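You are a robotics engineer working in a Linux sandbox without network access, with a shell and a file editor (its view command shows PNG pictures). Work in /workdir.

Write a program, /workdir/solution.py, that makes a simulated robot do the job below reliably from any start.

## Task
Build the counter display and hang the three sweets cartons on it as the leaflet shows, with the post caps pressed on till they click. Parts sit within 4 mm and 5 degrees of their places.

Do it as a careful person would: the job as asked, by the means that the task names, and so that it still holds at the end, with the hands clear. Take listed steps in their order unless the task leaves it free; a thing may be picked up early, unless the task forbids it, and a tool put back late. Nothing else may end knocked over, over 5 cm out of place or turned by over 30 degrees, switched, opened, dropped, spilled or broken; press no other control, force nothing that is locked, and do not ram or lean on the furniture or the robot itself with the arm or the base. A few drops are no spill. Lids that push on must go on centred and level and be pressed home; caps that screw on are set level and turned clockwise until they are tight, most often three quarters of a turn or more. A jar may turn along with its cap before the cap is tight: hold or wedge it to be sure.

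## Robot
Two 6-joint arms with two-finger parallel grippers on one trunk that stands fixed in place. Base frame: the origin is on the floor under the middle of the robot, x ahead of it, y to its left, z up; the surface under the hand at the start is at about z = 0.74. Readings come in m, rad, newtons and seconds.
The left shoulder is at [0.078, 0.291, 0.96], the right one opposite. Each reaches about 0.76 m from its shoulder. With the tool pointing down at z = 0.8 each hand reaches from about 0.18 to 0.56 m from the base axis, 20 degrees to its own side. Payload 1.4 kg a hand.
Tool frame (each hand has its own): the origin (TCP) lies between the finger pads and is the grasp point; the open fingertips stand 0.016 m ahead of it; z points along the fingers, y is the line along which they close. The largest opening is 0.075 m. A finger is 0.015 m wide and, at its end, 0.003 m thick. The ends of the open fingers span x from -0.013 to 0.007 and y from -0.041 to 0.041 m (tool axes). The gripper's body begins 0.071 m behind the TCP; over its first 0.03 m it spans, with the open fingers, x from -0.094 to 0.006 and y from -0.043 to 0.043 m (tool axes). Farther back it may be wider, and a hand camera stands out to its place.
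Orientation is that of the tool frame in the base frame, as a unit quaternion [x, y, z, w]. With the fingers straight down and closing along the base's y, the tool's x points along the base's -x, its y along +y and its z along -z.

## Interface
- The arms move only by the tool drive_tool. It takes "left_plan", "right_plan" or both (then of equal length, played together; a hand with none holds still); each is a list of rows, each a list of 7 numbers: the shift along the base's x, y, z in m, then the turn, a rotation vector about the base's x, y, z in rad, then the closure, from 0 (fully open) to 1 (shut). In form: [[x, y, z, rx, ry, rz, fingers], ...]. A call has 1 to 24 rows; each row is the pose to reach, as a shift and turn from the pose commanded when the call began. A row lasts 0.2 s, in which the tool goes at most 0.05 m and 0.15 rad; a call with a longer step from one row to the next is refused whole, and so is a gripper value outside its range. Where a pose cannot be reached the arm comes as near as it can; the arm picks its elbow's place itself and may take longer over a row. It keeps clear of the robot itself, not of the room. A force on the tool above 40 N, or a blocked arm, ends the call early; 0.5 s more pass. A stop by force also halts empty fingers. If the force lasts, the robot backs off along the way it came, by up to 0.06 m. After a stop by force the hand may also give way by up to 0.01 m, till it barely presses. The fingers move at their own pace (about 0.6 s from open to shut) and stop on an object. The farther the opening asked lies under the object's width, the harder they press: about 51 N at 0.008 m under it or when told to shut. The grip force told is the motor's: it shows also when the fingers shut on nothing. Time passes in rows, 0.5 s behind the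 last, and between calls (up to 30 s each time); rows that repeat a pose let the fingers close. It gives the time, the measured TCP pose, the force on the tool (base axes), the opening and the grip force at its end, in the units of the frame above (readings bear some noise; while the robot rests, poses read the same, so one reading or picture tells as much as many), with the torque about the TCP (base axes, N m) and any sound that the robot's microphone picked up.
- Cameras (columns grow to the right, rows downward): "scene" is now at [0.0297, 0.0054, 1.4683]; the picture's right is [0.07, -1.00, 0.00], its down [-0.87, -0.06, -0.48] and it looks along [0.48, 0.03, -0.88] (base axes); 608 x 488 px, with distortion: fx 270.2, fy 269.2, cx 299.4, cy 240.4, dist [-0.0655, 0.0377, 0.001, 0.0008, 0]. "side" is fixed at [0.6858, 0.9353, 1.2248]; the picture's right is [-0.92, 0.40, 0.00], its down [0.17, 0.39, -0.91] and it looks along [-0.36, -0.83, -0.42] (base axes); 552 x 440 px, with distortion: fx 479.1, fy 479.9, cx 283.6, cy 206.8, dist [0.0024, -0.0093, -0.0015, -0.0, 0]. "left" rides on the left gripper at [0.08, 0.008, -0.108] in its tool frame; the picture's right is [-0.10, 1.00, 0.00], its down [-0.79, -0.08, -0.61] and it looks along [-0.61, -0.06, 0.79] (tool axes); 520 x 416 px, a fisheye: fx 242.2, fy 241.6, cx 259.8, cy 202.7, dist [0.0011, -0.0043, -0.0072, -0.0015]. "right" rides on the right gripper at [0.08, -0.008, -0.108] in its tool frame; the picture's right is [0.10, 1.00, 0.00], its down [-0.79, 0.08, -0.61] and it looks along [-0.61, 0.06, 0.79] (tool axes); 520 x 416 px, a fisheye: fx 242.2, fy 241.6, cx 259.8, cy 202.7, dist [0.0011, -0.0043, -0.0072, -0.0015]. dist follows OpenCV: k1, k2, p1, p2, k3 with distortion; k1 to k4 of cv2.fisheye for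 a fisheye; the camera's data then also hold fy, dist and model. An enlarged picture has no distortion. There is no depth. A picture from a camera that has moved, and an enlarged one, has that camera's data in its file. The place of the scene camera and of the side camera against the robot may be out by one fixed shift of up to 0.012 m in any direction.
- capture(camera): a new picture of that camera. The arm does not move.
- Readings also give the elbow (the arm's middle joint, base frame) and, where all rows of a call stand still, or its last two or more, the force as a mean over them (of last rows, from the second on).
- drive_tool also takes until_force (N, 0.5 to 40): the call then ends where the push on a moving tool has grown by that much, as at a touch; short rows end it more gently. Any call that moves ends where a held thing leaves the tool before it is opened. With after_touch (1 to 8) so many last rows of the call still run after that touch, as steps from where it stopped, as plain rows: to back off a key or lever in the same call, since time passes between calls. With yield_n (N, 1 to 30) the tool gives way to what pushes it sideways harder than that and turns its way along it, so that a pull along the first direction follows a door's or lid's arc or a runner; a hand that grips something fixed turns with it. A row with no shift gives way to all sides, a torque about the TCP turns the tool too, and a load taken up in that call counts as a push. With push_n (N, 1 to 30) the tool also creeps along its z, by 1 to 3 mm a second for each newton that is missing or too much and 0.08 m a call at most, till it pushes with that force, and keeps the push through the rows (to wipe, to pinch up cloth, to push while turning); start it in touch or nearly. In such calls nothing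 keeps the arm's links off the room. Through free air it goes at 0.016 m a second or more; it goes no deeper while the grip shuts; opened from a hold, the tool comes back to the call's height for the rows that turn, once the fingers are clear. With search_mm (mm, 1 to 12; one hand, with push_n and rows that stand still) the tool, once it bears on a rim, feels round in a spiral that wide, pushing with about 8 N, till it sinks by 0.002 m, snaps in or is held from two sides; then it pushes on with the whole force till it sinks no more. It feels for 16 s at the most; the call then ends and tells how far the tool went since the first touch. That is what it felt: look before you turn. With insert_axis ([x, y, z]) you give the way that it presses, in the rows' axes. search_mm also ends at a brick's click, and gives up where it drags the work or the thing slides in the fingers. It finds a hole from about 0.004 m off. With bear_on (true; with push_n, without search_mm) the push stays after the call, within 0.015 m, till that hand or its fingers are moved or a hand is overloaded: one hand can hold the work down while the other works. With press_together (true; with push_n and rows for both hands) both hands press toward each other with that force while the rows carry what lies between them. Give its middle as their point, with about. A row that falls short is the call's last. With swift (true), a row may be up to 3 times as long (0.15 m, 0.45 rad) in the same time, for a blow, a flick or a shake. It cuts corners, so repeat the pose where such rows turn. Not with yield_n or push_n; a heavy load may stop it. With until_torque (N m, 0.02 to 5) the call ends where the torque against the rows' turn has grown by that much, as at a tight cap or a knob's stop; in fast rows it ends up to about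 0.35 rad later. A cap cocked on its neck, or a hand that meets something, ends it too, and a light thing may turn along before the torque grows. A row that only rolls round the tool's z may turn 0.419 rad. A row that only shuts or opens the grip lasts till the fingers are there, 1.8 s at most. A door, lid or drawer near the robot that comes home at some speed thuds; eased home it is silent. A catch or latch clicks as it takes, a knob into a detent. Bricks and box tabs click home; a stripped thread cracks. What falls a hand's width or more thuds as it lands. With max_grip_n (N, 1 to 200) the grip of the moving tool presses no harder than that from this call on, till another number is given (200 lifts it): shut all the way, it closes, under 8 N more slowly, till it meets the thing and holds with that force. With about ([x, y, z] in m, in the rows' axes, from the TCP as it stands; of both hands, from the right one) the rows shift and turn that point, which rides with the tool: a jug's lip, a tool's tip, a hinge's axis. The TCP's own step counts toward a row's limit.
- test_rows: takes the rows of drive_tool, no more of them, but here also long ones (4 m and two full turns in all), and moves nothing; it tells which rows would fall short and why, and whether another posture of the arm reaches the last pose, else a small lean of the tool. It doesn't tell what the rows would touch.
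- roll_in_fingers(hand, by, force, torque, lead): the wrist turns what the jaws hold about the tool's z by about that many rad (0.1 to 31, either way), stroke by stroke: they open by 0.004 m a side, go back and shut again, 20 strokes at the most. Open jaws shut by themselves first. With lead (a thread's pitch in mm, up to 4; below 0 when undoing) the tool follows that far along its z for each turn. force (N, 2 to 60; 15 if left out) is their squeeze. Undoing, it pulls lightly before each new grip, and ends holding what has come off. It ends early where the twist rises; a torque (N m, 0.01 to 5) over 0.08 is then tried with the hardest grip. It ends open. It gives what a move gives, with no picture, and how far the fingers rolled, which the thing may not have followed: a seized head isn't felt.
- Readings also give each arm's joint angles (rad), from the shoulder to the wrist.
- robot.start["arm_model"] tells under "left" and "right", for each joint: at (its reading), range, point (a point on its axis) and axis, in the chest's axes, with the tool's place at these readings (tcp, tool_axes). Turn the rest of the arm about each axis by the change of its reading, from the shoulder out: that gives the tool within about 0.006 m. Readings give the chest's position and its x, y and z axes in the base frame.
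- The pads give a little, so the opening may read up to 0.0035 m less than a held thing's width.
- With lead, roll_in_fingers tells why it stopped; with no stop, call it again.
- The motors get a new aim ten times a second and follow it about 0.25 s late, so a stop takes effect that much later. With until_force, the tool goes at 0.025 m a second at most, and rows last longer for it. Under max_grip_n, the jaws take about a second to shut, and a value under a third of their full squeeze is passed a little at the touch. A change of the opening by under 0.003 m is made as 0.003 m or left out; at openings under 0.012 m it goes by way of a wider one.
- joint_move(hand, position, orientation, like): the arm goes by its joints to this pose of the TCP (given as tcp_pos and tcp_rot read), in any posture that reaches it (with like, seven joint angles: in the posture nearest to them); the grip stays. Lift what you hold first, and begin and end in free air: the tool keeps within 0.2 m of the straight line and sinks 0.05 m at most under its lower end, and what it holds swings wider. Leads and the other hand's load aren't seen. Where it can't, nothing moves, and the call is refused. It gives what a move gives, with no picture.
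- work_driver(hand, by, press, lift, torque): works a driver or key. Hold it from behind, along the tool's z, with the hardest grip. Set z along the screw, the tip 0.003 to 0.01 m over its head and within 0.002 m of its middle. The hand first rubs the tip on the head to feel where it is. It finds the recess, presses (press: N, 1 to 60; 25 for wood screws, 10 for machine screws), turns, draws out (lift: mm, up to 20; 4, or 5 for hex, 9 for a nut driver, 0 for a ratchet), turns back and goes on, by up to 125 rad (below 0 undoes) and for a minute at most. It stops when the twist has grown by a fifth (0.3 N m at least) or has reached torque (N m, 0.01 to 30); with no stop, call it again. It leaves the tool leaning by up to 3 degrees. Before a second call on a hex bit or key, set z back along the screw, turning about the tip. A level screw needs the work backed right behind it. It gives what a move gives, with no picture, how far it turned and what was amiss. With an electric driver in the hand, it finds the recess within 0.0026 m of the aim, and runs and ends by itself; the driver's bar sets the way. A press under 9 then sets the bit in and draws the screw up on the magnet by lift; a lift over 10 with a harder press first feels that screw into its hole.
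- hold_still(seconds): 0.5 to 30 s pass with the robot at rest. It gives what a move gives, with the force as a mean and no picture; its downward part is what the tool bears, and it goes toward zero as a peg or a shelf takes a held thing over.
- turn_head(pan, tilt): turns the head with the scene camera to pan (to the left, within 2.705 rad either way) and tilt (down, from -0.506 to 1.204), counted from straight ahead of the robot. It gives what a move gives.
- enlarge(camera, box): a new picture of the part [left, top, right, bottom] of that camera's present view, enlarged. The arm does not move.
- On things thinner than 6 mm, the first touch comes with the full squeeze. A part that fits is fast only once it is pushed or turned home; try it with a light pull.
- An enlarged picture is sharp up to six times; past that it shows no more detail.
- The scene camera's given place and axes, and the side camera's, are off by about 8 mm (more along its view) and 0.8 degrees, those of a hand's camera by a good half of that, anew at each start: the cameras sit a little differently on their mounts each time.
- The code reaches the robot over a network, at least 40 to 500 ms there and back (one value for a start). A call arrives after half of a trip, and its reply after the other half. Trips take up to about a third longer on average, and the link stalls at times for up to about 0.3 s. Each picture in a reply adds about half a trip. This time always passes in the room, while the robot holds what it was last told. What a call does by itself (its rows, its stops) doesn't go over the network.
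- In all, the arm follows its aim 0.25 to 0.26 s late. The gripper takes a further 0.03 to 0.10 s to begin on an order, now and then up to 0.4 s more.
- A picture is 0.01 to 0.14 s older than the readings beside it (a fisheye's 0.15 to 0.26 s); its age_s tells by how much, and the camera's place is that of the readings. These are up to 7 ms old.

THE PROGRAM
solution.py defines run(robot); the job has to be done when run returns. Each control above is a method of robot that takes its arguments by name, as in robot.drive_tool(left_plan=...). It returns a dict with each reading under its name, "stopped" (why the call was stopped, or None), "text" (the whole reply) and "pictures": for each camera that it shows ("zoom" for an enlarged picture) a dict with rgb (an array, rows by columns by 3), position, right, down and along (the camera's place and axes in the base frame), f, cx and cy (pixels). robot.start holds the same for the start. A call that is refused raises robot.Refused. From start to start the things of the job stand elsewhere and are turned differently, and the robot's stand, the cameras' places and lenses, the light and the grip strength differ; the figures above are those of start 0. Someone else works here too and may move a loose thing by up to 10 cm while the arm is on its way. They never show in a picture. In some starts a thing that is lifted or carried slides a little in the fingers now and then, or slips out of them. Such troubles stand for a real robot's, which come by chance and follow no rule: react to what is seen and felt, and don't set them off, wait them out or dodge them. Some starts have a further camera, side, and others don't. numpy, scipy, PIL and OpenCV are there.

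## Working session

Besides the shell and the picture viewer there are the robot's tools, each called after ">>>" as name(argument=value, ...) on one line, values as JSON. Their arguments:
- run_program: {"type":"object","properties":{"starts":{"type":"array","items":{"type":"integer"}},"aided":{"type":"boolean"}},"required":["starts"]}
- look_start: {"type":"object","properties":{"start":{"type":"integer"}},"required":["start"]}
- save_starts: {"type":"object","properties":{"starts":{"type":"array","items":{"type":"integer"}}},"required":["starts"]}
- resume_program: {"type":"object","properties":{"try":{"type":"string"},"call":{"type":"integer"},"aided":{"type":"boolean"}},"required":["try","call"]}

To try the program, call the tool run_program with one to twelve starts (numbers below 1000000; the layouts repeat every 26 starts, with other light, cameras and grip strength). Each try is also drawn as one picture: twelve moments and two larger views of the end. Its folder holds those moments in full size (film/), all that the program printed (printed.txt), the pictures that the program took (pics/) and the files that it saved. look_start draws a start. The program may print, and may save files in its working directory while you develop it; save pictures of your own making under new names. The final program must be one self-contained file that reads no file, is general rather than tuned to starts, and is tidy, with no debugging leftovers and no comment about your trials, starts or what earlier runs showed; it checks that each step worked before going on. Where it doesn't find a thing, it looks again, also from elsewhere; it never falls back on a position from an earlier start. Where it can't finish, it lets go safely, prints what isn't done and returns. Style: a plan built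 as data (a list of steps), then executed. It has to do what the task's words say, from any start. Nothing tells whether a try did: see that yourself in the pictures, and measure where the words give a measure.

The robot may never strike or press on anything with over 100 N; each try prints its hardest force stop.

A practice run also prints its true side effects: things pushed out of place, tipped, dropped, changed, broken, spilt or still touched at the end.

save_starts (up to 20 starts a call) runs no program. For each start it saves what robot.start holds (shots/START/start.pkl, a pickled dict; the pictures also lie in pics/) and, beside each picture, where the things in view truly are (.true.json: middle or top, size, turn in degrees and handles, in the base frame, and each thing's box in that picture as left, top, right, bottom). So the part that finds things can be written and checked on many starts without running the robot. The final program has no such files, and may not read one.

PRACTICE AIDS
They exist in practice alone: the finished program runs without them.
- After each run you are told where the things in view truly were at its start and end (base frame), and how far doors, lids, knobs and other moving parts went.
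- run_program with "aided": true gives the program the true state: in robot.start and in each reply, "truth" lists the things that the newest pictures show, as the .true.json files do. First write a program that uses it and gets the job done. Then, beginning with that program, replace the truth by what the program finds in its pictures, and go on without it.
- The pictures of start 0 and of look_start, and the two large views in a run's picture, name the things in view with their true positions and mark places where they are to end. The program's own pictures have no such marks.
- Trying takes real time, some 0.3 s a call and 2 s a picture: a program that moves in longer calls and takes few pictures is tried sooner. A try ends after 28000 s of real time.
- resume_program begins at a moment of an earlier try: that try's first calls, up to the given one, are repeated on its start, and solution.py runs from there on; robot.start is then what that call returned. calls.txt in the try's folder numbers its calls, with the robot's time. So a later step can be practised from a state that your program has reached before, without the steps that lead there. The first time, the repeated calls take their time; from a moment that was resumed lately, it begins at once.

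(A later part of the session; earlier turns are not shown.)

```bash
cd /workdir; cat src/f_robot.py
```

```text
from e_finding import *  # DEV
from tracing import TRACE  # DEV


# ---------------------------------------------------------------- moving and looking

class Trouble(Exception):
    """A step did not go as planned; the job looks again and goes on from what it finds."""


def read_joints(reply, name):
    return np.array(reply[name + "_joint angles"])[[0, 1, 3, 4, 5, 6]]


class Hand:
    """One arm with its gripper and camera. Poses are true ones, in the kit frame."""

    def __init__(self, rig, index):
        self.rig, self.index, self.name = rig, index, HANDS[index]
        self.arm = rig.world.arms[index]
        start = rig.robot.start
        told = self.arm.shoulder @ links(self.arm.side, read_joints(start, self.name))[-1]
        self.calibration = Calibration(self.arm, inv(told) @ Picture(start["pictures"][self.name]).told)
        self.local = np.eye(4)      # what the last picture showed beyond the calibration
        self.aim = self.read        # the readings that the arm would come to if nothing held it back
        self.closure = 0.0
        self.part = self.grasp = None
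        self.shown = False          # whether the head has measured how the part sits in the fingers
        self.baffled = 0            # how many looks in a row have not made it out

    def reading(self, what):
        return self.rig.reply[f"{self.name}_{what}"]

    @property
    def read(self):
        return read_joints(self.rig.reply, self.name)

    @property
    def joints(self):
        return self.calibration.true_joints(self.read)

    @property
    def tool(self):
        return self.local @ self.calibration.tool(self.read)

    @property
    def load(self):
        return self.part and (self.part.shape, inv(self.grasp.tool))

    def bodies(self):
        return self.arm.bodies(self.joints, self.reading("width"))

    def drive(self, postures, **options):
        """Goes through true postures, a row each; tells why it stopped, if it did."""
        reads = [self.aim]
        for goal in map(self.calibration.read_joints, postures):
            step = step_between(*links(self.arm.side, np.array([reads[-1], goal]))[-1])
            reads += list(np.linspace(reads[-1], goal, int(max(norm(step[:3]) / 0.047, norm(step[3:]) / 0.142)) + 2)[1:])
        told = links(self.arm.side, np.array(reads))[-1]
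        for first in range(0, len(reads) - 1, 24):
            rows = step_between(told[first], told[first + 1:first + 25])
            reply = self.rig.call("drive_tool", **{self.name + "_plan": np.c_[rows, np.full(len(rows), self.closure)].tolist()}, **options)
            stopped = reply["stopped"]
            self.aim = self.read if stopped or "out of reach" in reply["text"] else reads[first + len(rows)]
            if stopped:
                break
        TRACE.drove(self, postures, options)  # DEV
        if "left the tool" in str(stopped) or self.part and self.reading("finger_force") < 3:
            self.shown = False
            self.rig.call("hold_still", seconds=1)
        if self.part:
            just_before = reads[max(norm(reads - self.read, axis=1).argmin() - 2, 0)]
            self.part.pose = (self.local @ self.calibration.tool(just_before) if self.emptied else self.tool) @ inv(self.grasp.tool)
        for hand in self.rig.hands:
            hand.feel()
        return stopped

    @property
    def emptied(self):
        return self.part and self.reading("width") < (1.2 * MM if self.reading("finger_force") > 3 else 0.4 * self.grasp.width)

    def feel(self):
        if self.emptied:
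            part, self.part, self.grasp = self.part, None, None
            part.lose()
            raise Trouble(f"the {part.name} slipped out of the {self.name} hand")

    def slide(self, *stops, step=0.012, **options):
        """Goes straight to each of the tool poses in turn."""
        stops = (self.local @ self.calibration.tool(self.aim), *stops)
        poses = np.concatenate([[*straight(a, b, step, 0.08), b] for a, b in zip(stops, stops[1:])])
        return self.drive(self.arm.solve(inv(self.local) @ poses), **options)

    def off(self, T, points=np.zeros((1, 3))):
        """How far points that ride with the tool are, at the most, from where tool pose T would put them."""
        return norm(apply(self.tool, points) - apply(T, points), axis=1).max()

    def above(self, T):
        """How far the held part's corners are, at the most, above where tool pose T would put them."""
        return apply((self.tool - T) @ inv(self.grasp.tool), self.part.shape.corners)[:, 2].max()

    def settle(self, T, tolerance, points=np.zeros((1, 3))):
        """Takes up what the soft joints leave over, in free air."""
        for _ in range(3):
            if self.off(T, points) < tolerance:
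                break
            self.aim = self.read
            self.slide(T)

    def press(self, T, force):
        """Stays at tool pose T and bears down with a force, by leading each soft joint as far as it will give."""
        q = self.arm.solve(inv(self.local) @ T)
        heights = self.arm.frames(q + 1e-5 * np.eye(7, 6, -1))[-1][:, 2, 3]
        lead = -force * (heights[1:] - heights[0]) / 1e-5 / STIFFNESS
        return self.drive(np.linspace(self.calibration.true_joints(self.aim), q + lead, 4)[1:])

    def lift_clear(self):
        """Raises a held part that stands in something, or lets it go if the arm can't. Tells whether it moved."""
        if not self.part:
            return False
        poses = pose(np.arange(0, 250, 5)[:, None] * MM * Z) @ self.tool
        clear = gap(self.part.shape, poses @ inv(self.grasp.tool), planes_of(self.rig.world.bodies([self.part])))
        if clear[0] > 2 * MM:
            return False
        q = self.arm.solve(poses)
        room = self.arm.gap(q, self.reading("width"), self.rig.world.planes(self.index, [self.part]))
        within = np.logical_and.accumulate((self.arm.slack(q) > 0) & (room > min(room[0], 0) - 2 * MM))
        best = np.where(within, clear.clip(None, 0.015).round(3), -1).argmax()
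        TRACE.say("lift clear", 5 * best, clear[[0, best]])  # DEV
        if clear[best] < -2 * MM or best and self.slide(poses[best], until_force=15):
            name = self.part.name
            self.unload()
            raise Trouble(f"the {name} does not lift clear")
        return best > 0

    def way_to(self, goal, clearance):
        """A path to a posture, or None. If there is a roomy one, it does not swing a held part out toward the table's edge."""
        def depth(q):
            return apply(self.arm.frames(q)[-1] @ inv(self.grasp.tool), self.part.shape.centre)[..., 0]

        ends, rng = np.array([self.joints, goal]), self.rig.world.rng
        path = Wayfinder(self.arm, rng, ends, clearance).find()
        if path is None or not self.part:
            return path
        brink = min(*depth(ends), INBOARD) - 0.012
        if depth(np.linspace(path[:-1], path[1:], 12)).min() > brink:
            return path
        inner = Wayfinder(self.arm, rng, ends, lambda q: np.where(depth(q) > brink, clearance(q), -1)).find(rounds=14)
        return path if inner is None else inner

    def travel(self, q, width=None):
        """Goes to a posture round everything that is in the way; the fingers take the opening meanwhile."""
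        other = self.rig.hands[1 - self.index]
        self.lift_clear()
        self.local, self.aim = np.eye(4), self.read
        planes = planes_of(self.rig.world.bodies([self.part]) + other.bodies())
        widest = max(self.reading("width"), width or 0)
        blocked = self.arm.slack(q) < 0 or self.arm.gap(q[None], width or widest, planes, self.load)[0] < -2 * MM
        path = None if blocked else self.way_to(q, lambda q: self.arm.gap(q, widest, planes, self.load))
        if path is None:
            raise Trouble(f"no free way for the {self.name} arm")
        if width is not None:
            self.closure = 1 - width / OPEN
        postures = []
        for a, b in zip(path, path[1:]):
            fine = self.arm.frames(np.linspace(a, b, 41))[-1]
            steps = step_between(fine[:-1], fine[1:])
            rate = max(norm(steps[:, :3], axis=1).max() / 0.045, norm(steps[:, 3:], axis=1).max() / 0.138, np.abs(b - a).max() / 10)
            n = int(40 * rate) + 1
            postures += [a + (b - a) * t / n for t in (0.4, *(np.arange(n - 1) + 1.3), n - 0.15, n)]
        stopped, T = self.drive(postures), self.arm.frames(q)[-1]
        if not stopped and self.off(T) > 0.01:
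            self.rig.call("hold_still", seconds=1.5)
        if stopped or self.off(T) > 0.02:
            raise Trouble(f"the {self.name} arm did not get through: {stopped or 'it fell short'}")

    def travel_to(self, T, width=None):
        self.travel(self.arm.solve(T), width)

    @property
    def idle(self):
        return not self.part and np.abs(self.joints - PARKED).max() > 0.15

    def park(self):
        if self.idle:
            self.travel(PARKED)

    def withdraw(self):
        """Parks an empty hand. If it has just lost a part or finds no free way, it first feels its way back and up."""
        if self.idle and self.closure == 1:
            self.closure = 1 - max(self.reading("width"), 0) / OPEN     # still closing, the fingers could catch the part by a corner
            self.feel_away()
            self.fingers(0.7)
        try:
            self.park()
        except Trouble:
            self.feel_away()
            self.park()

    def feel_away(self):
        self.aim = self.read
        self.slide(at(z=15) @ self.tool @ at(z=-35), until_force=8)

    def fingers(self, closure, **options):
        self.closure = closure
        self.rig.call("drive_tool", **{self.name + "_plan": [[0] * 6 + [closure]]}, **options)

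    def take(self, part, grasp):
        self.fingers(1, max_grip_n=float(grasp.force))
        width, least = self.reading("width"), grasp.width * (1 - grasp.skew) - 4 * MM
        if not max(least, 1.5 * MM) < width < grasp.width + 3 * MM:
            self.fingers(1 - opening(grasp.width) / OPEN)
            return False
        self.part = part
        self.grasp = replace(grasp, cost=np.zeros(()), leeway=np.array(2.5 * MM), width=np.minimum(grasp.width, width + 2 * MM))
        part.seat, part.last, part.clicked, part.cramped, self.shown, self.baffled = None, None, False, 0, False, 0
        return True

    def let_go(self, barely=False):
        width, self.part, self.grasp = self.grasp.width, None, None
        self.fingers(1 - (width + 5 * MM if barely else opening(width)) / OPEN)

    def unload(self):
        """The last resort for a part that has no place to go: it is lowered till it touches something, and let go."""
        if part := self.part:
            self.slide(at(z=-1000 * self.tool[2, 3]) @ self.tool, until_force=5)
            self.let_go()
            part.lose()
            self.feel_away()


class Rig:
    """The robot with both hands and the head camera, and what is known of the things before it."""

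    def __init__(self, robot):
        self.robot, self.reply, self.clicks = robot, robot.start, 0
        self.fold_arms()
        self.call("turn_head", pan=0, tilt=0.95)
        self.head_picture = self.capture("scene")
        kit = find_foot(self.head_picture)
        self.world = World(kit)
        self.world.parts = [Part(name, kind, SEATS[seat].pose, SEATS[seat], colour) for name, kind, colour, seat in PACKED]
        self.head = inv(kit) @ self.head_picture.told
        self.fit_head([self.head_picture], np.r_[sigmas(8, 0.8)[:5], 2 * DEG])
        kit = self.head_picture.told @ inv(self.head)
        self.world.place(pose([*kit[:2, 3], MAT_Z * MM], rot(Z, np.arctan2(kit[1, 0], kit[0, 0]))))
        self.hands = [Hand(self, i) for i in (0, 1)]
        self.mat = {name: mat_colour(self.head_picture, self.head, self.world.standing()) for name in ("scene", *HANDS)}

    def call(self, control, **arguments):
        try:
            reply = getattr(self.robot, control)(**arguments)
        except self.robot.Refused as refusal:
            raise Trouble(f"{control} was refused: {refusal}")
        if "left_width" in reply:
            self.reply = reply
        self.clicks += any(sound in str(reply.get("heard")) for sound in ("snap", "click"))
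        TRACE.call(self, control, arguments, reply)  # DEV
        return reply

    def fold_arms(self):
        """Swings both arms out to the sides, high over the table and out of the head's view."""
        plans = {}
        for name, side in zip(HANDS, (1, -1)):
            T = links(side, np.linspace(read_joints(self.reply, name), PARKED, 23))[-1]
            plans[name + "_plan"] = np.c_[step_between(T[0], T[1:]), np.zeros(22)].tolist()
        self.call("drive_tool", **plans)

    def capture(self, camera):
        return Picture(self.call("capture", camera=camera)["pictures"][camera])

    def enlarge(self, camera, whole, points):
        """An enlarged picture round points, which are given in the camera's frame."""
        uv = whole.project(points).clip(0, whole.size)
        width = np.clip((np.ptp(uv, axis=0) * [1, 1.25]).max() * 1.15 + 10, whole.size[0] / 6, whole.size[0])
        half = np.array([0.5, 0.4]) * width
        middle = ((uv.min(0) + uv.max(0)) / 2).clip(half, whole.size - half)
        box = np.r_[middle - half, middle + half].astype(int).tolist()
        return Picture(self.call("enlarge", camera=camera, box=box)["pictures"]["zoom"])

    def close_up(self, points):
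        return self.enlarge("scene", self.head_picture, apply(inv(self.head), points))

    def arms(self):
        return [body for hand in self.hands for body in hand.bodies()]

    def fit_head(self, pics, doubt):
        shapes, poses = zip(*self.world.bodies(self.world.loose()))
        fit = fit_cameras(pics, shapes, lambda x: ([twist(x) @ self.head] * len(pics), np.array(poses)), np.diag(doubt**2))
        if fit.quality() < SURE:
            raise Trouble("the kit is not to be seen on the table")
        self.head = twist(fit.x) @ self.head

    def follow_kit(self):
        """Moves the kit frame along if the kit has been pushed over the table."""
        pic, (shapes, poses) = self.capture("scene"), zip(*self.world.bodies(self.world.loose()), *self.arms())
        still, moved = (fit_cameras([pic], shapes, lambda x: ([twist(x) @ self.head], np.array(poses)), np.diag(spread**2))
                        for spread in (sigmas(0.5, 0.05), sigmas((25, 25, 0.1), (0.01, 0.01, 3))))
        TRACE.say("kit", "%.2f %.2f" % (still.quality(), moved.quality()), (moved.x / sigmas(1, 1)).round(1))  # DEV
        if moved.quality() > max(0.44, still.quality() + 0.12):
            before = self.head
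            self.head = twist(moved.x) @ before
            self.fit_head(self.tiles(), sigmas((2, 2, 0.1), (0.01, 0.01, 0.3)))
            self.world.kit = self.world.kit @ before @ inv(self.head)
            for hand in self.hands:
                hand.calibration.told_base = self.head @ inv(before) @ hand.calibration.told_base
                hand.calibration.learn(0)

    def tiles(self):
        """The whole work top in enlarged pictures from the head."""
        return [self.close_up(np.array(rect(span(120, x), span(150, y), 20)) * MM) for x in (-120, 150) for y in (-430, -145, 145, 430)]

    def head_views(self, pics):
        return [View(pic, self.head, self.arms(), self.mat["scene"]) for pic in pics]

    def look(self, hand, doubts=(), spots=(), unsure=()):
        """Fits the hand's camera, and each part in doubts (part: covariance about its middle), to new pictures.

        spots are groups of points to enlarge, with the hand's camera and with the head's. Parts in unsure are left out.
        Gives how well each doubted part matches (nan if it is out of sight), and the views.
        """
        calibration, doubts, world = hand.calibration, dict(doubts), self.world
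        whole = self.capture(hand.name)
        read = joints_for(hand.arm.side, inv(hand.arm.shoulder) @ whole.told @ inv(calibration.told_mount))
        camera, J, scatter = calibration.expect(read)
        if hand.part:
            hand.part.pose = camera @ inv(calibration.mount) @ inv(hand.grasp.tool)
        parts = list(doubts) + [p for p in world.parts if p not in doubts and p not in unsure and p.pose is not None]
        own = hand.bodies()
        bodies = [(p.shape.bare() if p in world.loose() and p not in doubts else p.shape, p.pose) for p in parts]
        bodies += world.furniture() + self.hands[1 - hand.index].bodies() + own
        shapes, poses = [b[0] for b in bodies], np.array([b[1] for b in bodies])
        riding = [k for k, p in enumerate(parts) if p is hand.part] + list(range(len(bodies) - len(own), len(bodies)))
        centres = pose(np.array([p.shape.centre for p in doubts]).reshape(-1, 3))

        def enlarged(name, picture, eye):
            found = []
            for points in spots:
                seen = apply(inv(eye), points)
                shown = picture.shows(seen)
                if (shown & ~hidden(points, eye[:3, 3], planes_of(self.arms()))).mean() > 0.15:
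                    found.append(self.enlarge(name, picture, seen[shown]))
            return found

        near, far = [whole] + enlarged(hand.name, whole, camera), enlarged("scene", self.head_picture, self.head)

        def place(x):
            moves = twist(x.reshape(-1, 6))
            T = poses.copy()
            T[:len(doubts)] = T[:len(doubts)] @ centres @ moves[2:] @ inv(centres)
            T[riding] = camera @ moves[0] @ inv(camera) @ T[riding]
            return [camera @ moves[0]] * len(near) + [self.head @ moves[1]] * len(far), T

        prior = block_diag(2 * (J @ calibration.cov @ J.T + scatter), np.diag(sigmas(0.3, 0.02) ** 2), *doubts.values())
        fit = (fit_edges if doubts or spots else fit_cameras)(near + far, shapes, place, prior)
        if not (doubts or spots) and fit.quality() < 0.37:
            raise Trouble(f"the {hand.name} hand's camera does not make out the kit")
        cameras, found = place(fit.x)
        calibration.update(J, scatter, prior[:6, :6], fit.x[:6], np.linalg.inv(fit.information)[:6, :6])
        tool = cameras[0] @ inv(calibration.mount)
        hand.local = tool @ inv(calibration.tool(read))
        quality = {part: fit.quality(k) if (fit.owner == k).sum() >= 10 else np.nan for k, part in enumerate(doubts)}
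        for k, part in enumerate(doubts):
            if fit.quality(k) > SURE:
                part.pose = found[k]
                if part is hand.part:
                    hand.grasp = replace(hand.grasp, tool=inv(part.pose) @ tool)
        colour = mat_colour(whole, cameras[0], world.standing() + self.arms())
        self.mat[hand.name] = self.mat[hand.name] if colour is None else colour
        TRACE.look(self, hand, near + far, cameras, shapes, poses, found, fit, doubts, quality)  # DEV
        return quality, [View(pic, cameras[0], self.arms(), self.mat[hand.name]) for pic in near] + self.head_views(far)


SURE = 0.3      # the share of a part's edges that must show for it to count as seen
PACKED = [("foot", "foot", "black", "mat"),
          *[("post", "post", "blue", f"holder {i}") for i in (0, 1)],
          ("plain pegboard", "plain", "blue", "rack plain"),
          ("notched pegboard", "notched", "white", "rack notched"),
          *[("hook", "hook", "metal", f"rail {i}") for i in (0, 1, 2)],
          ("sign", "sign", "red", "rack sign")]
```

```bash
cd /workdir; cat src/b_shapes.py; cat dev/st.py dev/t43.py dev/t44.py dev/main_resume.py dev/resume.txt
```

```text
from a_geometry import *  # DEV


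# ---------------------------------------------------------------- shapes

FACES, GROUP = 12, 16
FAR = 0.04
BATCH = 250     # poses or points that are worked on at once, to spare memory


class Shape:
    """Edges to look for, convex solids that hide and obstruct, and surface points that must stay clear."""

    def __init__(self, *pieces, spacing=10, pad=0):
        edges = [e for edges, _ in pieces for e in edges]
        self.edges = np.array([e[:2] for e in edges], float).reshape(-1, 2, 3) * MM
        self.radii = np.array([e[2] if len(e) > 2 else 0 for e in edges]) * MM
        hulls = [ConvexHull(np.array(v, float) * MM) for _, solids in pieces for v in solids]
        self.planes = np.array([self._planes(h) for h in hulls]).reshape(-1, FACES, 4)
        self.corners = np.vstack([h.points for h in hulls] or [self.edges.reshape(-1, 3)])
        self.hulls = [h.points for h in hulls]
        self.centre = (self.corners.min(0) + self.corners.max(0)) / 2
        self.radius = norm(self.corners - self.centre, axis=1).max()
        self.pad = pad * MM
        if hulls:
            groups = np.array(self._groups(np.vstack([self._skin(h, spacing * MM) for h in hulls])))
            self.points = groups.reshape(-1, 3)
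            self.groups = np.ascontiguousarray(np.insert(groups, 3, 1, axis=2).transpose(0, 2, 1), np.float32)
            self.middles = self.groups.mean(2)
            self.spreads = norm(self.groups - self.middles[..., None], axis=1).max(1)

    def bare(self):
        """The same shape with no edges to look for."""
        other = copy.copy(self)
        other.edges, other.radii = self.edges[:0], self.radii[:0]
        return other

    def grown(self, by):
        """The same shape, hiding so much more all round."""
        other = copy.copy(self)
        other.planes = self.planes - [0, 0, 0, by]
        return other

    @staticmethod
    def _planes(hull):
        bounds = np.vstack([np.c_[np.eye(3), -hull.max_bound], np.c_[-np.eye(3), hull.min_bound]])
        planes = np.unique(hull.equations.round(6) + 0.0, axis=0)
        extra = [b for b in bounds if (planes[:, :3] @ b[:3]).max() < 0.999]
        return np.resize(np.vstack([planes, *extra]), (FACES, 4))

    @staticmethod
    def _skin(hull, spacing):
        found = []
        for a, b, c in hull.points[hull.simplices]:
            for u in np.linspace(0, 1, int(max(norm(b - a), norm(c - a)) / spacing * 2) + 2):
                found.append(np.linspace(a + u * (b - a), a + u * (c - a), int(u * norm(c - b) / spacing * 2) + 2))
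        found = np.vstack(found)
        depth = np.sort(found @ Shape._planes(hull)[:, :3].T + Shape._planes(hull)[:, 3], axis=1)
        found = found[np.argsort(-(depth > -1e-6).sum(1), kind="stable")]
        return np.vstack([hull.points, found[np.unique((found / spacing).round(), axis=0, return_index=True)[1]]])

    @staticmethod
    def _groups(points):
        if len(points) <= GROUP:
            return [np.resize(points, (GROUP, 3))]
        points = points[np.argsort(points[:, np.ptp(points, axis=0).argmax()])]
        half = GROUP * max(1, round(len(points) / GROUP / 2))
        return Shape._groups(points[:half]) + Shape._groups(points[half:])


def loop(P):
    return [(P[i - 1], P[i]) for i in range(len(P))]


def prism(A, B):
    return loop(A) + loop(B) + list(zip(A, B)), [list(A) + list(B)]


def rect(x, y, z):
    return [(x[0], y[0], z), (x[1], y[0], z), (x[1], y[1], z), (x[0], y[1], z)]


def box(x, y, z):
    return prism(rect(x, y, z[0]), rect(x, y, z[1]))


def plate(x, outline):
    return prism(*[[(face, y, z) for y, z in outline] for face in x])


def rounded(edges, radius):
    """The outlines of rods along these edges, which lie to either side as seen from the camera."""
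    return [(a, b, s * radius) for a, b in edges for s in (1, -1)]


def span(half, middle=0):
    return middle - half, middle + half


def lines(piece):
    return piece[0], []


def solid(piece):
    return [], piece[1]


def planes_of(bodies):
    """The solids of (shape, pose) pairs as planes in the outer frame."""
    return np.concatenate([np.zeros((0, FACES, 4))] + [shape.planes @ inv(T) for shape, T in bodies])


def gap(shape, T, planes):
    """For each of the poses T, how far the shape stays from the solids; at most FAR."""
    out = np.full(len(T), FAR)
    if not len(planes) or not len(T):
        return out
    if len(T) > 2 * BATCH:
        return np.concatenate([gap(shape, some, planes) for some in np.array_split(T, len(T) // BATCH)])
    planes, T = planes.astype(np.float32), T.astype(np.float32)
    centres = T @ np.append(shape.centre, 1).astype(np.float32)
    s, i = np.nonzero((np.swapaxes(planes, 0, 1) @ centres.T).max(0) < FAR + shape.radius + shape.pad)
    local = planes[s] @ T[i]
    g, k = np.nonzero((shape.middles @ local.transpose(1, 2, 0)).max(0) < FAR / 2 + shape.spreads[:, None] + shape.pad)
    distances = np.ascontiguousarray(np.swapaxes(local[k] @ shape.groups[g], 0, 1))
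    np.minimum.at(out, i[k], distances.max(0).min(1) - shape.pad)
    return out


def hidden(P, eye, planes, skin=0.0004):
    """Which points have a solid between them and the eye."""
    if len(P) > 2 * BATCH:
        return np.concatenate([hidden(some, eye, planes, skin) for some in np.array_split(P, len(P) // BATCH)])
    at_eye = planes @ np.append(eye, 1)
    outside = at_eye.max(1) + 2 * min(skin, 0) > 0
    planes, at_eye = planes[outside], at_eye[outside]
    height = (planes[..., :3] @ P.T + planes[..., 3:] + skin).astype(np.float32)
    rise = at_eye[..., None].astype(np.float32) + skin - height
    t = -height / np.where(np.abs(rise) < 1e-9, 1e-9, rise)
    return (np.where(rise < 0, t, 0).max(1).clip(0) < np.where(rise >= 0, t, 1).min(1).clip(None, 1)).any(0)


# ---------------------------------------------------------------- the robot's shape

OPEN = 0.075
HAND_SIGHT = np.array([-0.61, 0, 0.79])


def finger(s, z, x, thick, **kw):
    return Shape(solid(prism(*[rect((x[i], 7), (0, s * thick[i]), z[i]) for i in (0, 1)])), **kw)


FINGERS = {s: [finger(s, (16, -15), (-5, -34), (3, 10), spacing=3.5),
               finger(s, (-15, -62), (-34, -100), (10, 29), spacing=9, pad=0.5)] for s in (1, -1)}
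PADS = Shape(solid(box((-7, 7), span(0.5), (-15, 16))), spacing=2)      # the space midway between the pads
PALM = Shape(solid(box((-94, 7), span(43), (-85, -62))), solid(box((-90, -12), span(31), (-190, -85))),
             solid(box((-15, 75), span(14), (-131, -117))), solid(box((71, 105), span(23), (-140, -104))), spacing=12, pad=3)
LIMBS = [Shape(solid(box(*size)), spacing=28, pad=8) for size in (
    (span(45, 10), span(48), (-110, 40)), (span(42), span(46), (-40, 305)),
    ((-10, 250), span(38), (18, 98)), ((-35, 100), span(38), (-108, 38)))]


def hand_bodies(T, width):
    """The hand's shapes with their poses, for tool poses T and openings."""
    shift = np.asarray(width)[..., None] * Y / 2
    return [(PALM, T)] + [(shape, T @ pose(s * shift)) for s in (1, -1) for shape in FINGERS[s]]


TRUNK = Shape(solid(box((-80, 138), span(455), (795, 848))), solid(box((-65, 15), span(40), (848, 1400))),
              solid(box((-70, 70), span(70), (1400, 1520))))
# The arms refuse to come nearer to the trunk than this, going by their own readings.
GUARD = Shape(solid(prism(*[[(x, y, z) for x, z in ((-100, 775), (148, 775), (160, 787), (160, 858), (148, 870), (-100, 870))]
                            for y in span(478)])), solid(box((-65, 40), span(65), (848, 1400))), spacing=2000)


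# ---------------------------------------------------------------- the kit

TABLE_Z, MAT_Z = -9, 749
POST_X, POST_Y, POST_TOP = 25, 120, 260
FIRST_SLOT, SLOT_PITCH, SLOTS = 45, 20, 9
NOTCHES = (70, 0, -70)
HOLDERS = ((95, -230), (95, -320))
RACK_Y, RACKS = 315, {"sign": -120, "plain": -30, "notched": 60}
RAIL_Y, RAIL_TOP = (-220, -290, -360), 50
MAT_X, MAT_Y = (-210, 150), span(450)

TABLE_X, TABLE_Y = (-255, 470), (-630, 560)
MAT = Shape(box(MAT_X, MAT_Y, (TABLE_Z + 0.5, 0)), spacing=1000)
STANDS = Shape(*[box(span(21.5, x), span(23.5, y), (0, 30)) for x, y in HOLDERS],
               *[box((x + s * 4, x + s * 11.7), span(70, RACK_Y), (0, 17.5)) for x in RACKS.values() for s in (-1, 1)],
               box(span(3), span(95, RAIL_Y[1]), (0, RAIL_TOP)), spacing=1000)
FOOT = Shape(box(span(64.7), span(149.8), (2.3, 9.8)),
             *[box(span(13.8, POST_X), span(15.8, s * POST_Y), (9.8, 45)) for s in (-1, 1)], spacing=1000)
TABLE = Shape(solid(box((-250, 600), (-600, 1500), (-60, TABLE_Z))), spacing=2000)
ROOM = Shape(solid(prism(rect((165, 420), (40, 520), TABLE_Z), rect((260, 420), (40, 520), 270))),
             solid(box((170, 500), (480, 1200), (TABLE_Z, 150))), solid(box((-40, 170), (540, 1200), (TABLE_Z, 10))),
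             solid(box((480, 600), span(1500), (-100, 1500))), spacing=2000)


def slots():
    return [(loop([(x, -2.5, z - 5.5), (x, 2.5, z - 5.5), (x, 2.5, z + 5.5), (x, -2.5, z + 5.5)]), [])
            for x in (-10.1, 10.1) for z in FIRST_SLOT + SLOT_PITCH * np.arange(SLOTS)]


def notched_board():
    top = [(-114, 85)]
    for y in sorted(NOTCHES):
        top += [(y - 12.5, 85), (y - 10.5, 81), (y - 10.5, 77), (y + 10.5, 77), (y + 10.5, 81), (y + 12.5, 85)]
    top.append((114, 85))
    teeth = [solid(plate(span(3), t)) for t in ([(-114, 77)] + top[:4], top[4:10], top[10:16], top[16:] + [(114, 77)])]
    return Shape(lines(plate(span(3), [(-114, 0)] + top + [(114, 0)])), solid(box(span(3), span(114), (0, 77))), *teeth)


def carton():
    tab = [(-26, 65), (-26, 89), (-19, 96), (19, 96), (26, 89), (26, 65)]
    hole = [(-12, 71), (-12, 80), (0, 88), (12, 80), (12, 71)]
    frame = ([(-26, 65), (-26, 71), (26, 71), (26, 65)], [(-26, 88), (-26, 89), (-19, 96), (19, 96), (26, 89), (26, 88)],
             *[[(s * 26, 71), (s * 26, 88), (s * 12, 88), (s * 12, 71)] for s in (1, -1)])
    return Shape(box(span(17), span(26), (0, 50)), prism(rect(span(17), span(26), 50), rect(span(1.5), span(26), 65.5)),
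                 lines(plate(span(1.5), tab)), lines(plate(span(1.5), hole)), *[solid(plate(span(1.5), f)) for f in frame])


def hook():
    def rod(a, b):
        ring = [2 * np.array([0, np.cos(t), np.sin(t)]) for t in np.arange(4) * np.pi / 2]
        return rounded([(a, b)], 2), [[end + r for end in (a, b) for r in ring]]

    root, knee, tip = np.array([[-6.7, 0, -30], [-52.8, 0, -30], [-59.4, 0, -24.8]])
    end = tip + 2.05 * rot(unit(tip - knee), np.arange(8) * np.pi / 4) @ Y
    return Shape(box((-6.7, -3.7), span(10), (-40, 0)), box(span(6.7), span(10), (0, 4)), box((3.7, 6.7), span(10), (-17, 0)),
                 rod(root, knee), rod(knee, tip), (loop(end), []), spacing=5)


def cap():
    crown = rounded(loop(rect(span(10.2), span(12.2), 13)), 2)
    mouth = loop(rect(span(10.3), span(12.3), 0))
    return Shape(box(span(12.35), span(14.35), (0, 8)), (crown + mouth, []), solid(box(span(12.5), span(14.5), (8, 13.2))),
                 solid(prism(rect(span(12.5), span(14.5), 13.2), rect(span(10.6), span(12.6), 15.2))), spacing=6)


SHAPES = {
    "foot": FOOT,
    "post": Shape(box((-10, -3.4), span(12), (0, 250)), box((3.4, 10), span(12), (0, 250)),
                  solid(box(span(4), span(5), (0, 250))), *slots()),
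    "plain": Shape(box(span(3), span(114), (0, 70))),
    "notched": notched_board(),
    "sign": Shape(box(span(3), span(114), (0, 50))),
    "hook": hook(),
    "cap": cap(),
    "carton": carton(),
}
import sys,pickle,time;sys.path[:0]=['/workdir/src','/workdir/dev']
from g_job import *
np.set_printoptions(precision=3,suppress=True,linewidth=160)
def state(run,k):
    job=pickle.load(open('/workdir/runs/%s/state_%s.pkl'%(run,k),'rb'))[0]
    if not hasattr(job.world,'failures'): job.world.failures=[]
    job.world.seed=getattr(job.world,'seed',0)
    return job
import glob,json
def replies(run):
    with open('/workdir/runs/%s/replies.pkl'%run,'rb') as f:
        while True:
            try: yield pickle.load(f)
            except EOFError: return
def pics(run,lo,hi):
    """{call: (camera, Picture)}"""
    want={n:p for n,c,a,r,p in replies(run) if p and lo<=n<=hi};out={}
    files=[(f,json.load(open(f))) for f in sorted(glob.glob('/workdir/runs/%s/pics/*.json'%run)) if 'true' not in f]
    for n,p in want.items():
        (cam,d),=p.items()
        m=[f for f,j in files if f.endswith(cam+'.json') and abs(j['f']-d['f'])<.2 and abs(j['cx']-d['cx'])<.2 and np.allclose(j['position'],d['position'],atol=2e-4) and abs(j['age_s']-d['age_s'])<.002]
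        if m: out[n]=cam,Picture(dict(d,rgb=cv2.imread(m[0][:-4]+'png')[...,::-1].copy()))
    return out
import glob,pickle,sys,numpy as np
sys.path[:0]=['/workdir/src','/workdir/dev']
import g_job
out=[]
for r in sorted(glob.glob('/workdir/runs/0[23]*_start*')):
    fs=sorted(glob.glob(r+'/looks/*.pkl'))
    if len(fs)<60: continue
    seen={}
    for f in fs[-16:]:
        d=pickle.load(open(f,'rb'))
        for t in d['truth'] or ():
            c=np.array(t['centre'])
            if t['name']=='post cap' and c[2]>1: seen['cap',round(c[1]*8)]=c[0]
            if t['name'] in('header sign','plain pegboard','stand foot'): seen[t['name']]=c[0]
    caps=[v for k,v in seen.items() if k[0]=='cap']
    if caps and 'header sign' in seen and 'plain pegboard' in seen:
        nominal=round((seen['plain pegboard']-.04)/.05)*.05+.04
        out.append((round(1e3*(min(caps)-nominal),1),round(1e3*(seen['header sign']-nominal),1),round(1e3*(seen['plain pegboard']-nominal),1),round(1e3*(seen['stand foot']+.025-nominal),1) if 'stand foot' in seen else None,r[-3:]))
print(len(out),'cap sign plain foot');print(*sorted(out,key=lambda o:o[0])[:14],sep='\n');print(np.unique([o[0] for o in out],return_counts=True))
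import glob,pickle,sys,numpy as np
sys.path[:0]=['/workdir/src','/workdir/dev']
import g_job
for n in sys.argv[1:]:
    r=sorted(glob.glob(f'/workdir/runs/0[23]*_start{n}'))[-1]
    last=None;s=n+': ';seen={}
    for f in sorted(glob.glob(r+'/looks/*.pkl')):
        d=pickle.load(open(f,'rb'));K=d['K']
        for t in d['truth'] or ():
            c=(np.array(t['centre'])-K[:3,3])*1e3
            if abs(c[0]-25)>12 or abs(c[1])>130: continue
            side='L' if c[1]>0 else 'R'
            if t['name']=='post cap' and 257<c[2]<264: seen['cap'+side]=round(c[0]-25)
            if t['name']=='grooved post' and c[2]<138: seen['post'+side]=round(c[0]-25)
            if t['name']=='header sign' and c[2]<228: seen['sign']=round(c[0]-25)
        now=tuple(seen.get(k,'.') for k in('postL','postR','sign','capL','capR'))
        stage='%d%s'%(sum(1 for w in d['world'] if w[2] and w[2].split()[0] in('socket','grooves','notch','top','peg')),'+'.join(k[:4] for k in d['kinds'][:1]))
        if now!=last: s+='[%s %s|%s] '%(f[-7:-4],stage,' '.join(map(str,now)))
        last=now
    print(s,'\n')
import sys; sys.path[:0]=['/workdir/src','/workdir/dev']
from g_job import *
def run(robot):
    import os
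    path,last,*lost=[l for l in open('/workdir/dev/resume.txt') if os.getcwd().split('_')[-1]+'/' in l][0].split()
    job=TRACE.load(robot,'/workdir/runs/'+path);Eyes.survey=lambda self:None
    job.world.grasps={kind: all_grasps(kind) for kind in PINCHES}
    for h in job.hands: h.baffled=0
    for p in job.world.parts:
        if p.kind in lost:
            p.lose()
            if lost[1:]: p.last=at(*np.array(lost[1:],float))
    import g_job;g_job.MOST_SETBACKS=3
    job.plan=PLAN[:int(last)];job.execute();job.leave()
028_start306/state_0.pkl 1
028_start311/state_12.pkl 13
028_start302/state_3.pkl 4 notched 42 28 330
```

```bash
cd /workdir; grep -n "def fingertip_presses" -A22 src/c_planning.py; grep -n "def reach" -A48 src/c_planning.py; grep -n "def as_built" -A40 src/c_planning.py;  grep -n "def sits_well" -A22 src/c_planning.py; grep -n "^SEATS" -B12 -A32 src/c_planning.py
```

```text
165:def fingertip_presses(point):
166-    """Tool poses with the lowest corner of the shut fingertips on a point (mm), the steepest being the cheapest."""
167-    lean, heading, roll = (a.ravel() for a in np.meshgrid(range(0, 61, 10), range(0, 360, 20), range(0, 360, 45)))
168-    R = rot(Z, heading * DEG) @ rot(Y, lean * DEG) @ rot(Z, roll * DEG) @ DOWN
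169-    tips = np.array(rect((-5, 7), span(3), 16)) * MM
170-    weight = np.exp(-R[:, 2] @ tips.T / MM)
171-    tool = at(*point) @ pose(R=R) @ pose(-weight @ tips / weight.sum(1, keepdims=True))
172-    fit = R[:, 2, 0] < np.sin(35 * DEG)
173-    tool, cost = np.tile(tool[fit], (2, 1, 1)), np.tile(lean[fit] / 30, 2)
174-    return Grasps(tool, 0 * cost, 0 * cost, cost, np.arange(len(cost)) // fit.sum(), 0 * cost)
175-
176-
177-def opening(width):
178-    return np.clip(width + 0.013, 0.016, OPEN)
179-
180-
181-# ---------------------------------------------------------------- parts and their seats
182-
183-@dataclass
184-class Seat:
185-    """A place where a part stays by itself, with the way out of it as shifts (mm) from there."""
186-    name: str
187-    pose: np.ndarray
443:    def reach(self, part, seat, grasps, without=()):
444-        """The cost of each grasp at a seat (inf if it cannot be had), and the shift by which the open hand backs off."""
445-        cost, back = np.full(len(grasps), np.inf), np.zeros((len(grasps), 3))
446-        way = seat.stations(0.03)
447-        others = planes_of((p.shape, p.pose) for p in self.loose() if p is not part and p not in without)
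448-        if gap(part.shape, way[-1:], others).min() < 0:
449-            return cost, back
450-        for hand, arm in enumerate(self.arms):
451-            i = np.flatnonzero(grasps.hand == hand)
452-            q = arm.solve(way @ grasps.tool[i, None])
453-            slack = np.where(np.abs(np.diff(q, axis=1)).max((1, 2)) < 0.7, arm.slack(q).min(1) + 10 * grasps.leeway[i], -1)
454-            i, q, slack = (a[slack > LEAST_SLACK] for a in (i, q, slack))
455-            if not len(i):
456-                continue
457-            planes = self.planes(hand, (part, *without))
458-            clear = arm.gap(q[:, 0], opening(grasps.width[i]), planes) + grasps.leeway[i]
459-            i, q, slack, clear = (a[clear > 0] for a in (i, q, slack, clear))
460-            if not len(i):
461-                continue
462-            further = arm.gap(q.reshape(-1, 6), np.repeat(grasps.width[i], len(way)), planes).reshape(len(i), -1)
463-            clear = np.minimum(clear, further.min(1) + grasps.leeway[i])
464-            i, slack, clear = (a[clear > 0] for a in (i, slack, clear))
465-            ease, back[i] = self.back_off(arm, part.shape, seat.pose, grasps[i], planes)
466-            cost[i] = ease + 0.05 / slack + 3 * MM / (clear + 1.5 * MM)
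467-        return cost + self.misgiving(seat.pose, grasps), back
468-
469-    @staticmethod
470-    def back_off(arm, shape, place, grasps, planes):
471-        """The best straight way for the open hand away from a part: its cost, and the shift in the tool's frame."""
472-        cost, back = np.full(len(grasps), np.inf), np.zeros((len(grasps), 3))
473-        own = planes_of([(shape, place)])
474-        for k, shift in enumerate(BACK_SHIFTS):
475-            i = np.flatnonzero(cost > 0.5 + 0.1 * k)
476-            if not len(i):
477-                break
478-            q = arm.solve(place @ grasps.tool[i, None] @ pose(np.array([0, 0.25, 0.5, 1])[:, None] * shift))
479-            slack = np.where(np.abs(np.diff(q, axis=1)).max((1, 2)) < 0.7, arm.slack(q).min(1) + 10 * grasps.leeway[i], -1)
480-            i, q = i[slack > LEAST_SLACK], q[slack > LEAST_SLACK, 1:]
481-            if not len(i):
482-                continue
483-            clear = arm.gap(q.reshape(-1, 6), np.repeat(opening(grasps.width[i]), 3), np.concatenate([planes, own])).reshape(-1, 3)
484-            clear += grasps.leeway[i, None]
485-            new = np.where((clear.min(1) > 0) & (clear[:, 2] > 4 * MM), 0.1 * k + 4 * MM / np.maximum(clear[:, 2], MM), np.inf)
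486-            i, new = i[new < cost[i]], new[new < cost[i]]
487-            cost[i], back[i] = new, shift
488-        return cost, back
489-
490-    def at_seats(self, part, seats, grasps, without):
491-        """For each grasp the cost at the best of the seats, and that seat's index."""
409:    def as_built(self, seat):
410-        """The seat, moved along with the parts that make it."""
411-        mates = self.mates(seat)
412-        if not mates:
413-            return seat
414-        ideal, real = (np.vstack([apply(T(p), p.shape.corners) for p in mates]) for T in (lambda p: p.seat.pose, lambda p: p.pose))
415-        R = Rotation.align_vectors(real - real.mean(0), ideal - ideal.mean(0))[0].as_matrix()
416-        return replace(seat, pose=pose(real.mean(0) - R @ ideal.mean(0), R) @ seat.pose)
417-
418-    def sits_well(self, part, roughly=False):
419-        shift, angle = (6, 15) if roughly else (3.5, 4.5)
420-        return same_pose(part, self.as_built(part.seat).pose, part.pose, shift * MM, angle * DEG)
421-
422-    def exit(self, part):
423-        """The seat that a part is in, as the part lies. One that has got under something is drawn out before it is lifted."""
424-        seat, planes = replace(part.seat, pose=part.pose), planes_of(self.standing([part]))
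425-        pulls = [replace(seat, way=((x, y, 2), (x, y, 35))) for x, y in PULLS if seat.name == "table"]
426-        for option in (seat, *pulls):
427-            clear = gap(part.shape, option.stations(0.005), planes)
428-            if clear.min() > min(clear[0], MM) - 1.5 * MM:
429-                return option
430-        return seat
431-
432-    def planes(self, hand, without=()):
433-        """What this hand has to keep clear of, with the other arm parked."""
434-        return planes_of(self.bodies(without) + self.arms[1 - hand].bodies(PARKED, OPEN))
435-
436-    def misgiving(self, place, grasps):
437-        """A cost for each grasp that would bring a hand to about where it has failed before."""
438-        cost = np.zeros(len(grasps))
439-        for hand, T in self.failures if len(grasps) else ():
440-            cost += 1.2 * (grasps.hand == hand) * np.exp(-norm(step_between(T, place @ grasps.tool) / sigmas(30, 20), axis=1) ** 2)
441-        return cost
442-
443-    def reach(self, part, seat, grasps, without=()):
444-        """The cost of each grasp at a seat (inf if it cannot be had), and the shift by which the open hand backs off."""
445-        cost, back = np.full(len(grasps), np.inf), np.zeros((len(grasps), 3))
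446-        way = seat.stations(0.03)
447-        others = planes_of((p.shape, p.pose) for p in self.loose() if p is not part and p not in without)
448-        if gap(part.shape, way[-1:], others).min() < 0:
449-            return cost, back
418:    def sits_well(self, part, roughly=False):
419-        shift, angle = (6, 15) if roughly else (3.5, 4.5)
420-        return same_pose(part, self.as_built(part.seat).pose, part.pose, shift * MM, angle * DEG)
421-
422-    def exit(self, part):
423-        """The seat that a part is in, as the part lies. One that has got under something is drawn out before it is lifted."""
424-        seat, planes = replace(part.seat, pose=part.pose), planes_of(self.standing([part]))
425-        pulls = [replace(seat, way=((x, y, 2), (x, y, 35))) for x, y in PULLS if seat.name == "table"]
426-        for option in (seat, *pulls):
427-            clear = gap(part.shape, option.stations(0.005), planes)
428-            if clear.min() > min(clear[0], MM) - 1.5 * MM:
429-                return option
430-        return seat
431-
432-    def planes(self, hand, without=()):
433-        """What this hand has to keep clear of, with the other arm parked."""
434-        return planes_of(self.bodies(without) + self.arms[1 - hand].bodies(PARKED, OPEN))
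435-
436-    def misgiving(self, place, grasps):
437-        """A cost for each grasp that would bring a hand to about where it has failed before."""
438-        cost = np.zeros(len(grasps))
439-        for hand, T in self.failures if len(grasps) else ():
440-            cost += 1.2 * (grasps.hand == hand) * np.exp(-norm(step_between(T, place @ grasps.tool) / sigmas(30, 20), axis=1) ** 2)
238-SEAT_LIST = [
239-    Seat("mat", at(), ()),
240-    *[Seat(f"holder {i}", at(x, y, 0), up(50), mouth=30) for i, (x, y) in enumerate(HOLDERS)],
241-    *[Seat(f"rack {kind}", at(x, RACK_Y, 0), up(37), mouth=17) for kind, x in RACKS.items()],
242-    *[Seat(f"rail {i}", at(0, y, RAIL_TOP), HOOK_WAY, mouth=17) for i, y in enumerate(RAIL_Y)],
243-    *[Seat(f"socket {i}", at(POST_X, s * POST_Y, 10), up(50), mates=("mat",), mouth=35) for i, s in enumerate((1, -1))],
244-    *[Seat(f"grooves {kind}", at(POST_X, 0, z), up(POST_TOP + 12 - z), mates=("socket 0", "socket 1"), mouth=POST_TOP - z)
245-      for kind, z in (("plain", 45), ("notched", 115), ("sign", 200))],
246-    *[Seat(f"notch {i}", at(POST_X, y, 192), HOOK_WAY, mates=("grooves notched",), mouth=17) for i, y in enumerate(NOTCHES)],
247-    *[Seat(f"top {i}", at(POST_X, s * POST_Y, POST_TOP - 8), up(20), mates=(f"socket {i}",), mouth=8) for i, s in enumerate((1, -1))],
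248-    *[Seat(f"peg {i}", at(POST_X - 37, y, 76), PEG_WAY, mates=(f"notch {i}",)) for i, y in enumerate(NOTCHES)],
249-]
250:SEATS = {seat.name: seat for seat in SEAT_LIST}
251-
252-
253-def resting(T, cost=0.0):
254-    return Seat("table", T, up(35), cost)
255-
256-
257-def dropped(shape, xy, R):
258-    """Poses with the shape's middle over xy, lowered until it touches the table, the mat or what is fixed on it."""
259-    T = pose(np.c_[xy, np.zeros(len(xy))], R) @ pose(-shape.centre)
260-    P = apply(T, np.vstack([shape.corners, shape.points[::3]]))
261-    floor = np.full(P.shape[:2], TABLE_Z * MM)
262-    for hull in MAT.hulls + STANDS.hulls + FOOT.hulls:
263-        low, high = hull.min(0), hull.max(0)
264-        if (xy.min(0) - shape.radius < high[:2]).all() and (xy.max(0) + shape.radius > low[:2]).all():
265-            floor = np.maximum(floor, np.where(((P[..., :2] > low[:2]) & (P[..., :2] < high[:2])).all(-1), high[2], -1))
266-    T[:, 2, 3] += (floor - P[..., 2]).max(1)
267-    return T
268-
269-
270-def half_turn(axis, z=0):
271-    return at(z=z) @ turn(axis, 180) @ at(z=-z)
272-
273-
274-SAME = {kind: [np.eye(4), half_turn(Z)] for kind in SHAPES}
275-SAME["hook"] = [np.eye(4)]
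276-TURNED_OVER = {"cap": half_turn(X, 7.6), "sign": half_turn(X, 25), "post": half_turn(X, 125)}
277-TELLING_SIDE = {"hook": Y, "cap": Z}
278-SET_DOWN = {"cap": [at(), at(z=12.5) @ turn(Y, 90) @ at(z=-7.5), at(z=14.5) @ turn(X, 90) @ at(z=-7.5)],
279-            "carton": [at(), at(z=17) @ turn(Y, 90) @ at(z=-40)]}
280-TAKES = {"foot": ("mat",), "post": ("holder", "socket"), "hook": ("rail", "notch"), "cap": ("top",), "carton": ("peg",),
281-         **{kind: (f"rack {kind}", f"grooves {kind}") for kind in RACKS}}
282-LANE = Shape(solid(box((-250, 0), span(50), (-60, 150))), spacing=1000)
```

```bash
cd /workdir/dev; OMP_NUM_THREADS=1 python3 t44.py 289 293 319 295 300 2>&1 | head -30; OMP_NUM_THREADS=1 python3 t43.py | head -20; for r in 026_start289 026_start293 032_start319 026_start295 028_start300; do echo $r; grep STATE ../runs/$r/trace.txt | tail -2; tail -1 ../runs/$r/calls.txt | cut -c1-100; done
```

```text
289: [006 0|. . . . .] [024 1post|0 . . . .] [029 2post|0 0 . . .] [046 4hook|-1 -1 . . .] [047 5hook|0 0 . . .] [070 8sign|0 0 0 . .] [075 9cap|0 0 0 0 .] [077 9cap|0 0 -1 0 .] [093 10cap|0 0 0 0 0] [105 11cart|-1 0 -1 -1 -1] [110 12cart|-1 -1 -2 -2 -2] [115 13cart|-2 -2 -4 -5 -5]  

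293: [006 0|. . . . .] [024 1post|0 . . . .] [029 2post|0 0 . . .] [052 5hook|-1 -1 . . .] [053 6hook|0 0 . . .] [062 6hook|-1 -1 . . .] [063 7hook|0 0 . . .] [067 8sign|0 0 0 . .] [079 9cap|0 0 0 0 .] [091 10cap|0 0 0 0 0] [103 11cart|-1 0 -1 -1 -1] [111 11cart|0 0 -1 -1 -1] [113 12cart|-1 -1 -2 -2 -2] [116 12cart|-1 -1 -2 -1 -1] [118 13cart|-2 -2 -4 -5 -4]  

319: [006 0|. . . . .] [023 1post|0 . . . .] [028 2post|0 0 . . .] [048 4hook|1 1 . . .] [049 5hook|0 0 . . .] [053 5hook|0 -1 . . .] [054 6hook|0 0 . . .] [068 8sign|0 0 0 . .] [093 9cap|0 0 0 0 .] [120 10cap|0 0 0 0 0] [132 11cart|0 0 -1 0 0] [137 12cart|-2 -2 -3 -3 -3] [139 11cart|0 0 -1 0 0] [141 12cart|-2 -2 -3 -4 -4] [151 13cart|-2 -2 -4 -5 -5]  

295: [006 0|. . . . .] [030 1post|0 . . . .] [035 2post|0 0 . . .] [057 5hook|-1 -1 . . .] [058 6hook|0 0 . . .] [062 6hook|-2 -2 . . .] [063 7hook|0 0 . . .] [071 8sign|0 0 0 . .] [111 9cap|0 0 0 0 .] [227 10cap|0 0 0 0 0] [234 11cart|0 0 -1 0 0] [244 12cart|-2 -2 -3 -3 -3] [249 13cart|-2 -2 -4 -4 -4]  

300: [006 0|. . . . .] [035 1post|0 . . . .] [040 2post|0 0 . . .] [076 8sign|0 0 0 . .] [086 9cap|0 0 0 0 .] [093 10cap|0 0 0 0 0] [105 11cart|0 0 -1 -1 0] [110 12cart|-1 0 -1 -1 -1] [115 13cart|-2 -2 -4 -4 -4]  

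81 cap sign plain foot
(np.float64(-5.0), np.float64(-4.0), np.float64(-1.0), np.float64(0.0), '289')
(np.float64(-5.0), np.float64(-4.0), np.float64(-1.0), np.float64(0.0), '293')
(np.float64(-5.0), np.float64(-4.0), np.float64(-1.0), np.float64(0.0), '319')
(np.float64(-4.0), np.float64(-4.0), np.float64(-1.0), np.float64(0.0), '295')
(np.float64(-4.0), np.float64(-4.0), np.float64(-1.0), np.float64(0.0), '300')
(np.float64(-3.0), np.float64(-3.0), np.float64(-1.0), np.float64(0.0), '162')
(np.float64(-3.0), np.float64(-2.0), np.float64(0.0), np.float64(0.0), '163')
(np.float64(-3.0), np.float64(-3.0), np.float64(0.0), np.float64(0.0), '211')
(np.float64(-3.0), np.float64(-3.0), np.float64(0.0), np.float64(0.0), '214')
(np.float64(-3.0), np.float64(-3.0), np.float64(0.0), np.float64(0.0), '288')
(np.float64(-3.0), np.float64(-3.0), np.float64(0.0), np.float64(0.0), '296')
(np.float64(-3.0), np.float64(-3.0), np.float64(-1.0), np.float64(0.0), '303')
(np.float64(-3.0), np.float64(-3.0), np.float64(0.0), np.float64(0.0), '313')
(np.float64(-3.0), np.float64(-3.0), np.float64(0.0), np.float64(0.0), '316')
(array([-5., -4., -3., -2., -1.,  0.]), array([ 3,  2, 13, 33, 24,  6]))
026_start289
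[511 771/1423] STATE 13 call 511
[533 803/1475] STATE 14 call 533
557 844.7 s enlarge
026_start293
[474 719/1278] STATE 13 call 474
[519 800/1407] STATE 14 call 519
595 898.2 s enlarge
032_start319
[660 1137/1931] STATE 13 call 660
[709 1206/2037] STATE 14 call 709
757 1284.9 s enlarge
026_start295
[779 1685/2890] STATE 13 call 779
[822 1764/3009] STATE 14 call 822
850 1811.1 s enlarge
028_start300
[530 785/1450] STATE 13 call 530
[556 825/1520] STATE 14 call 556
586 878.8 s enlarge
```

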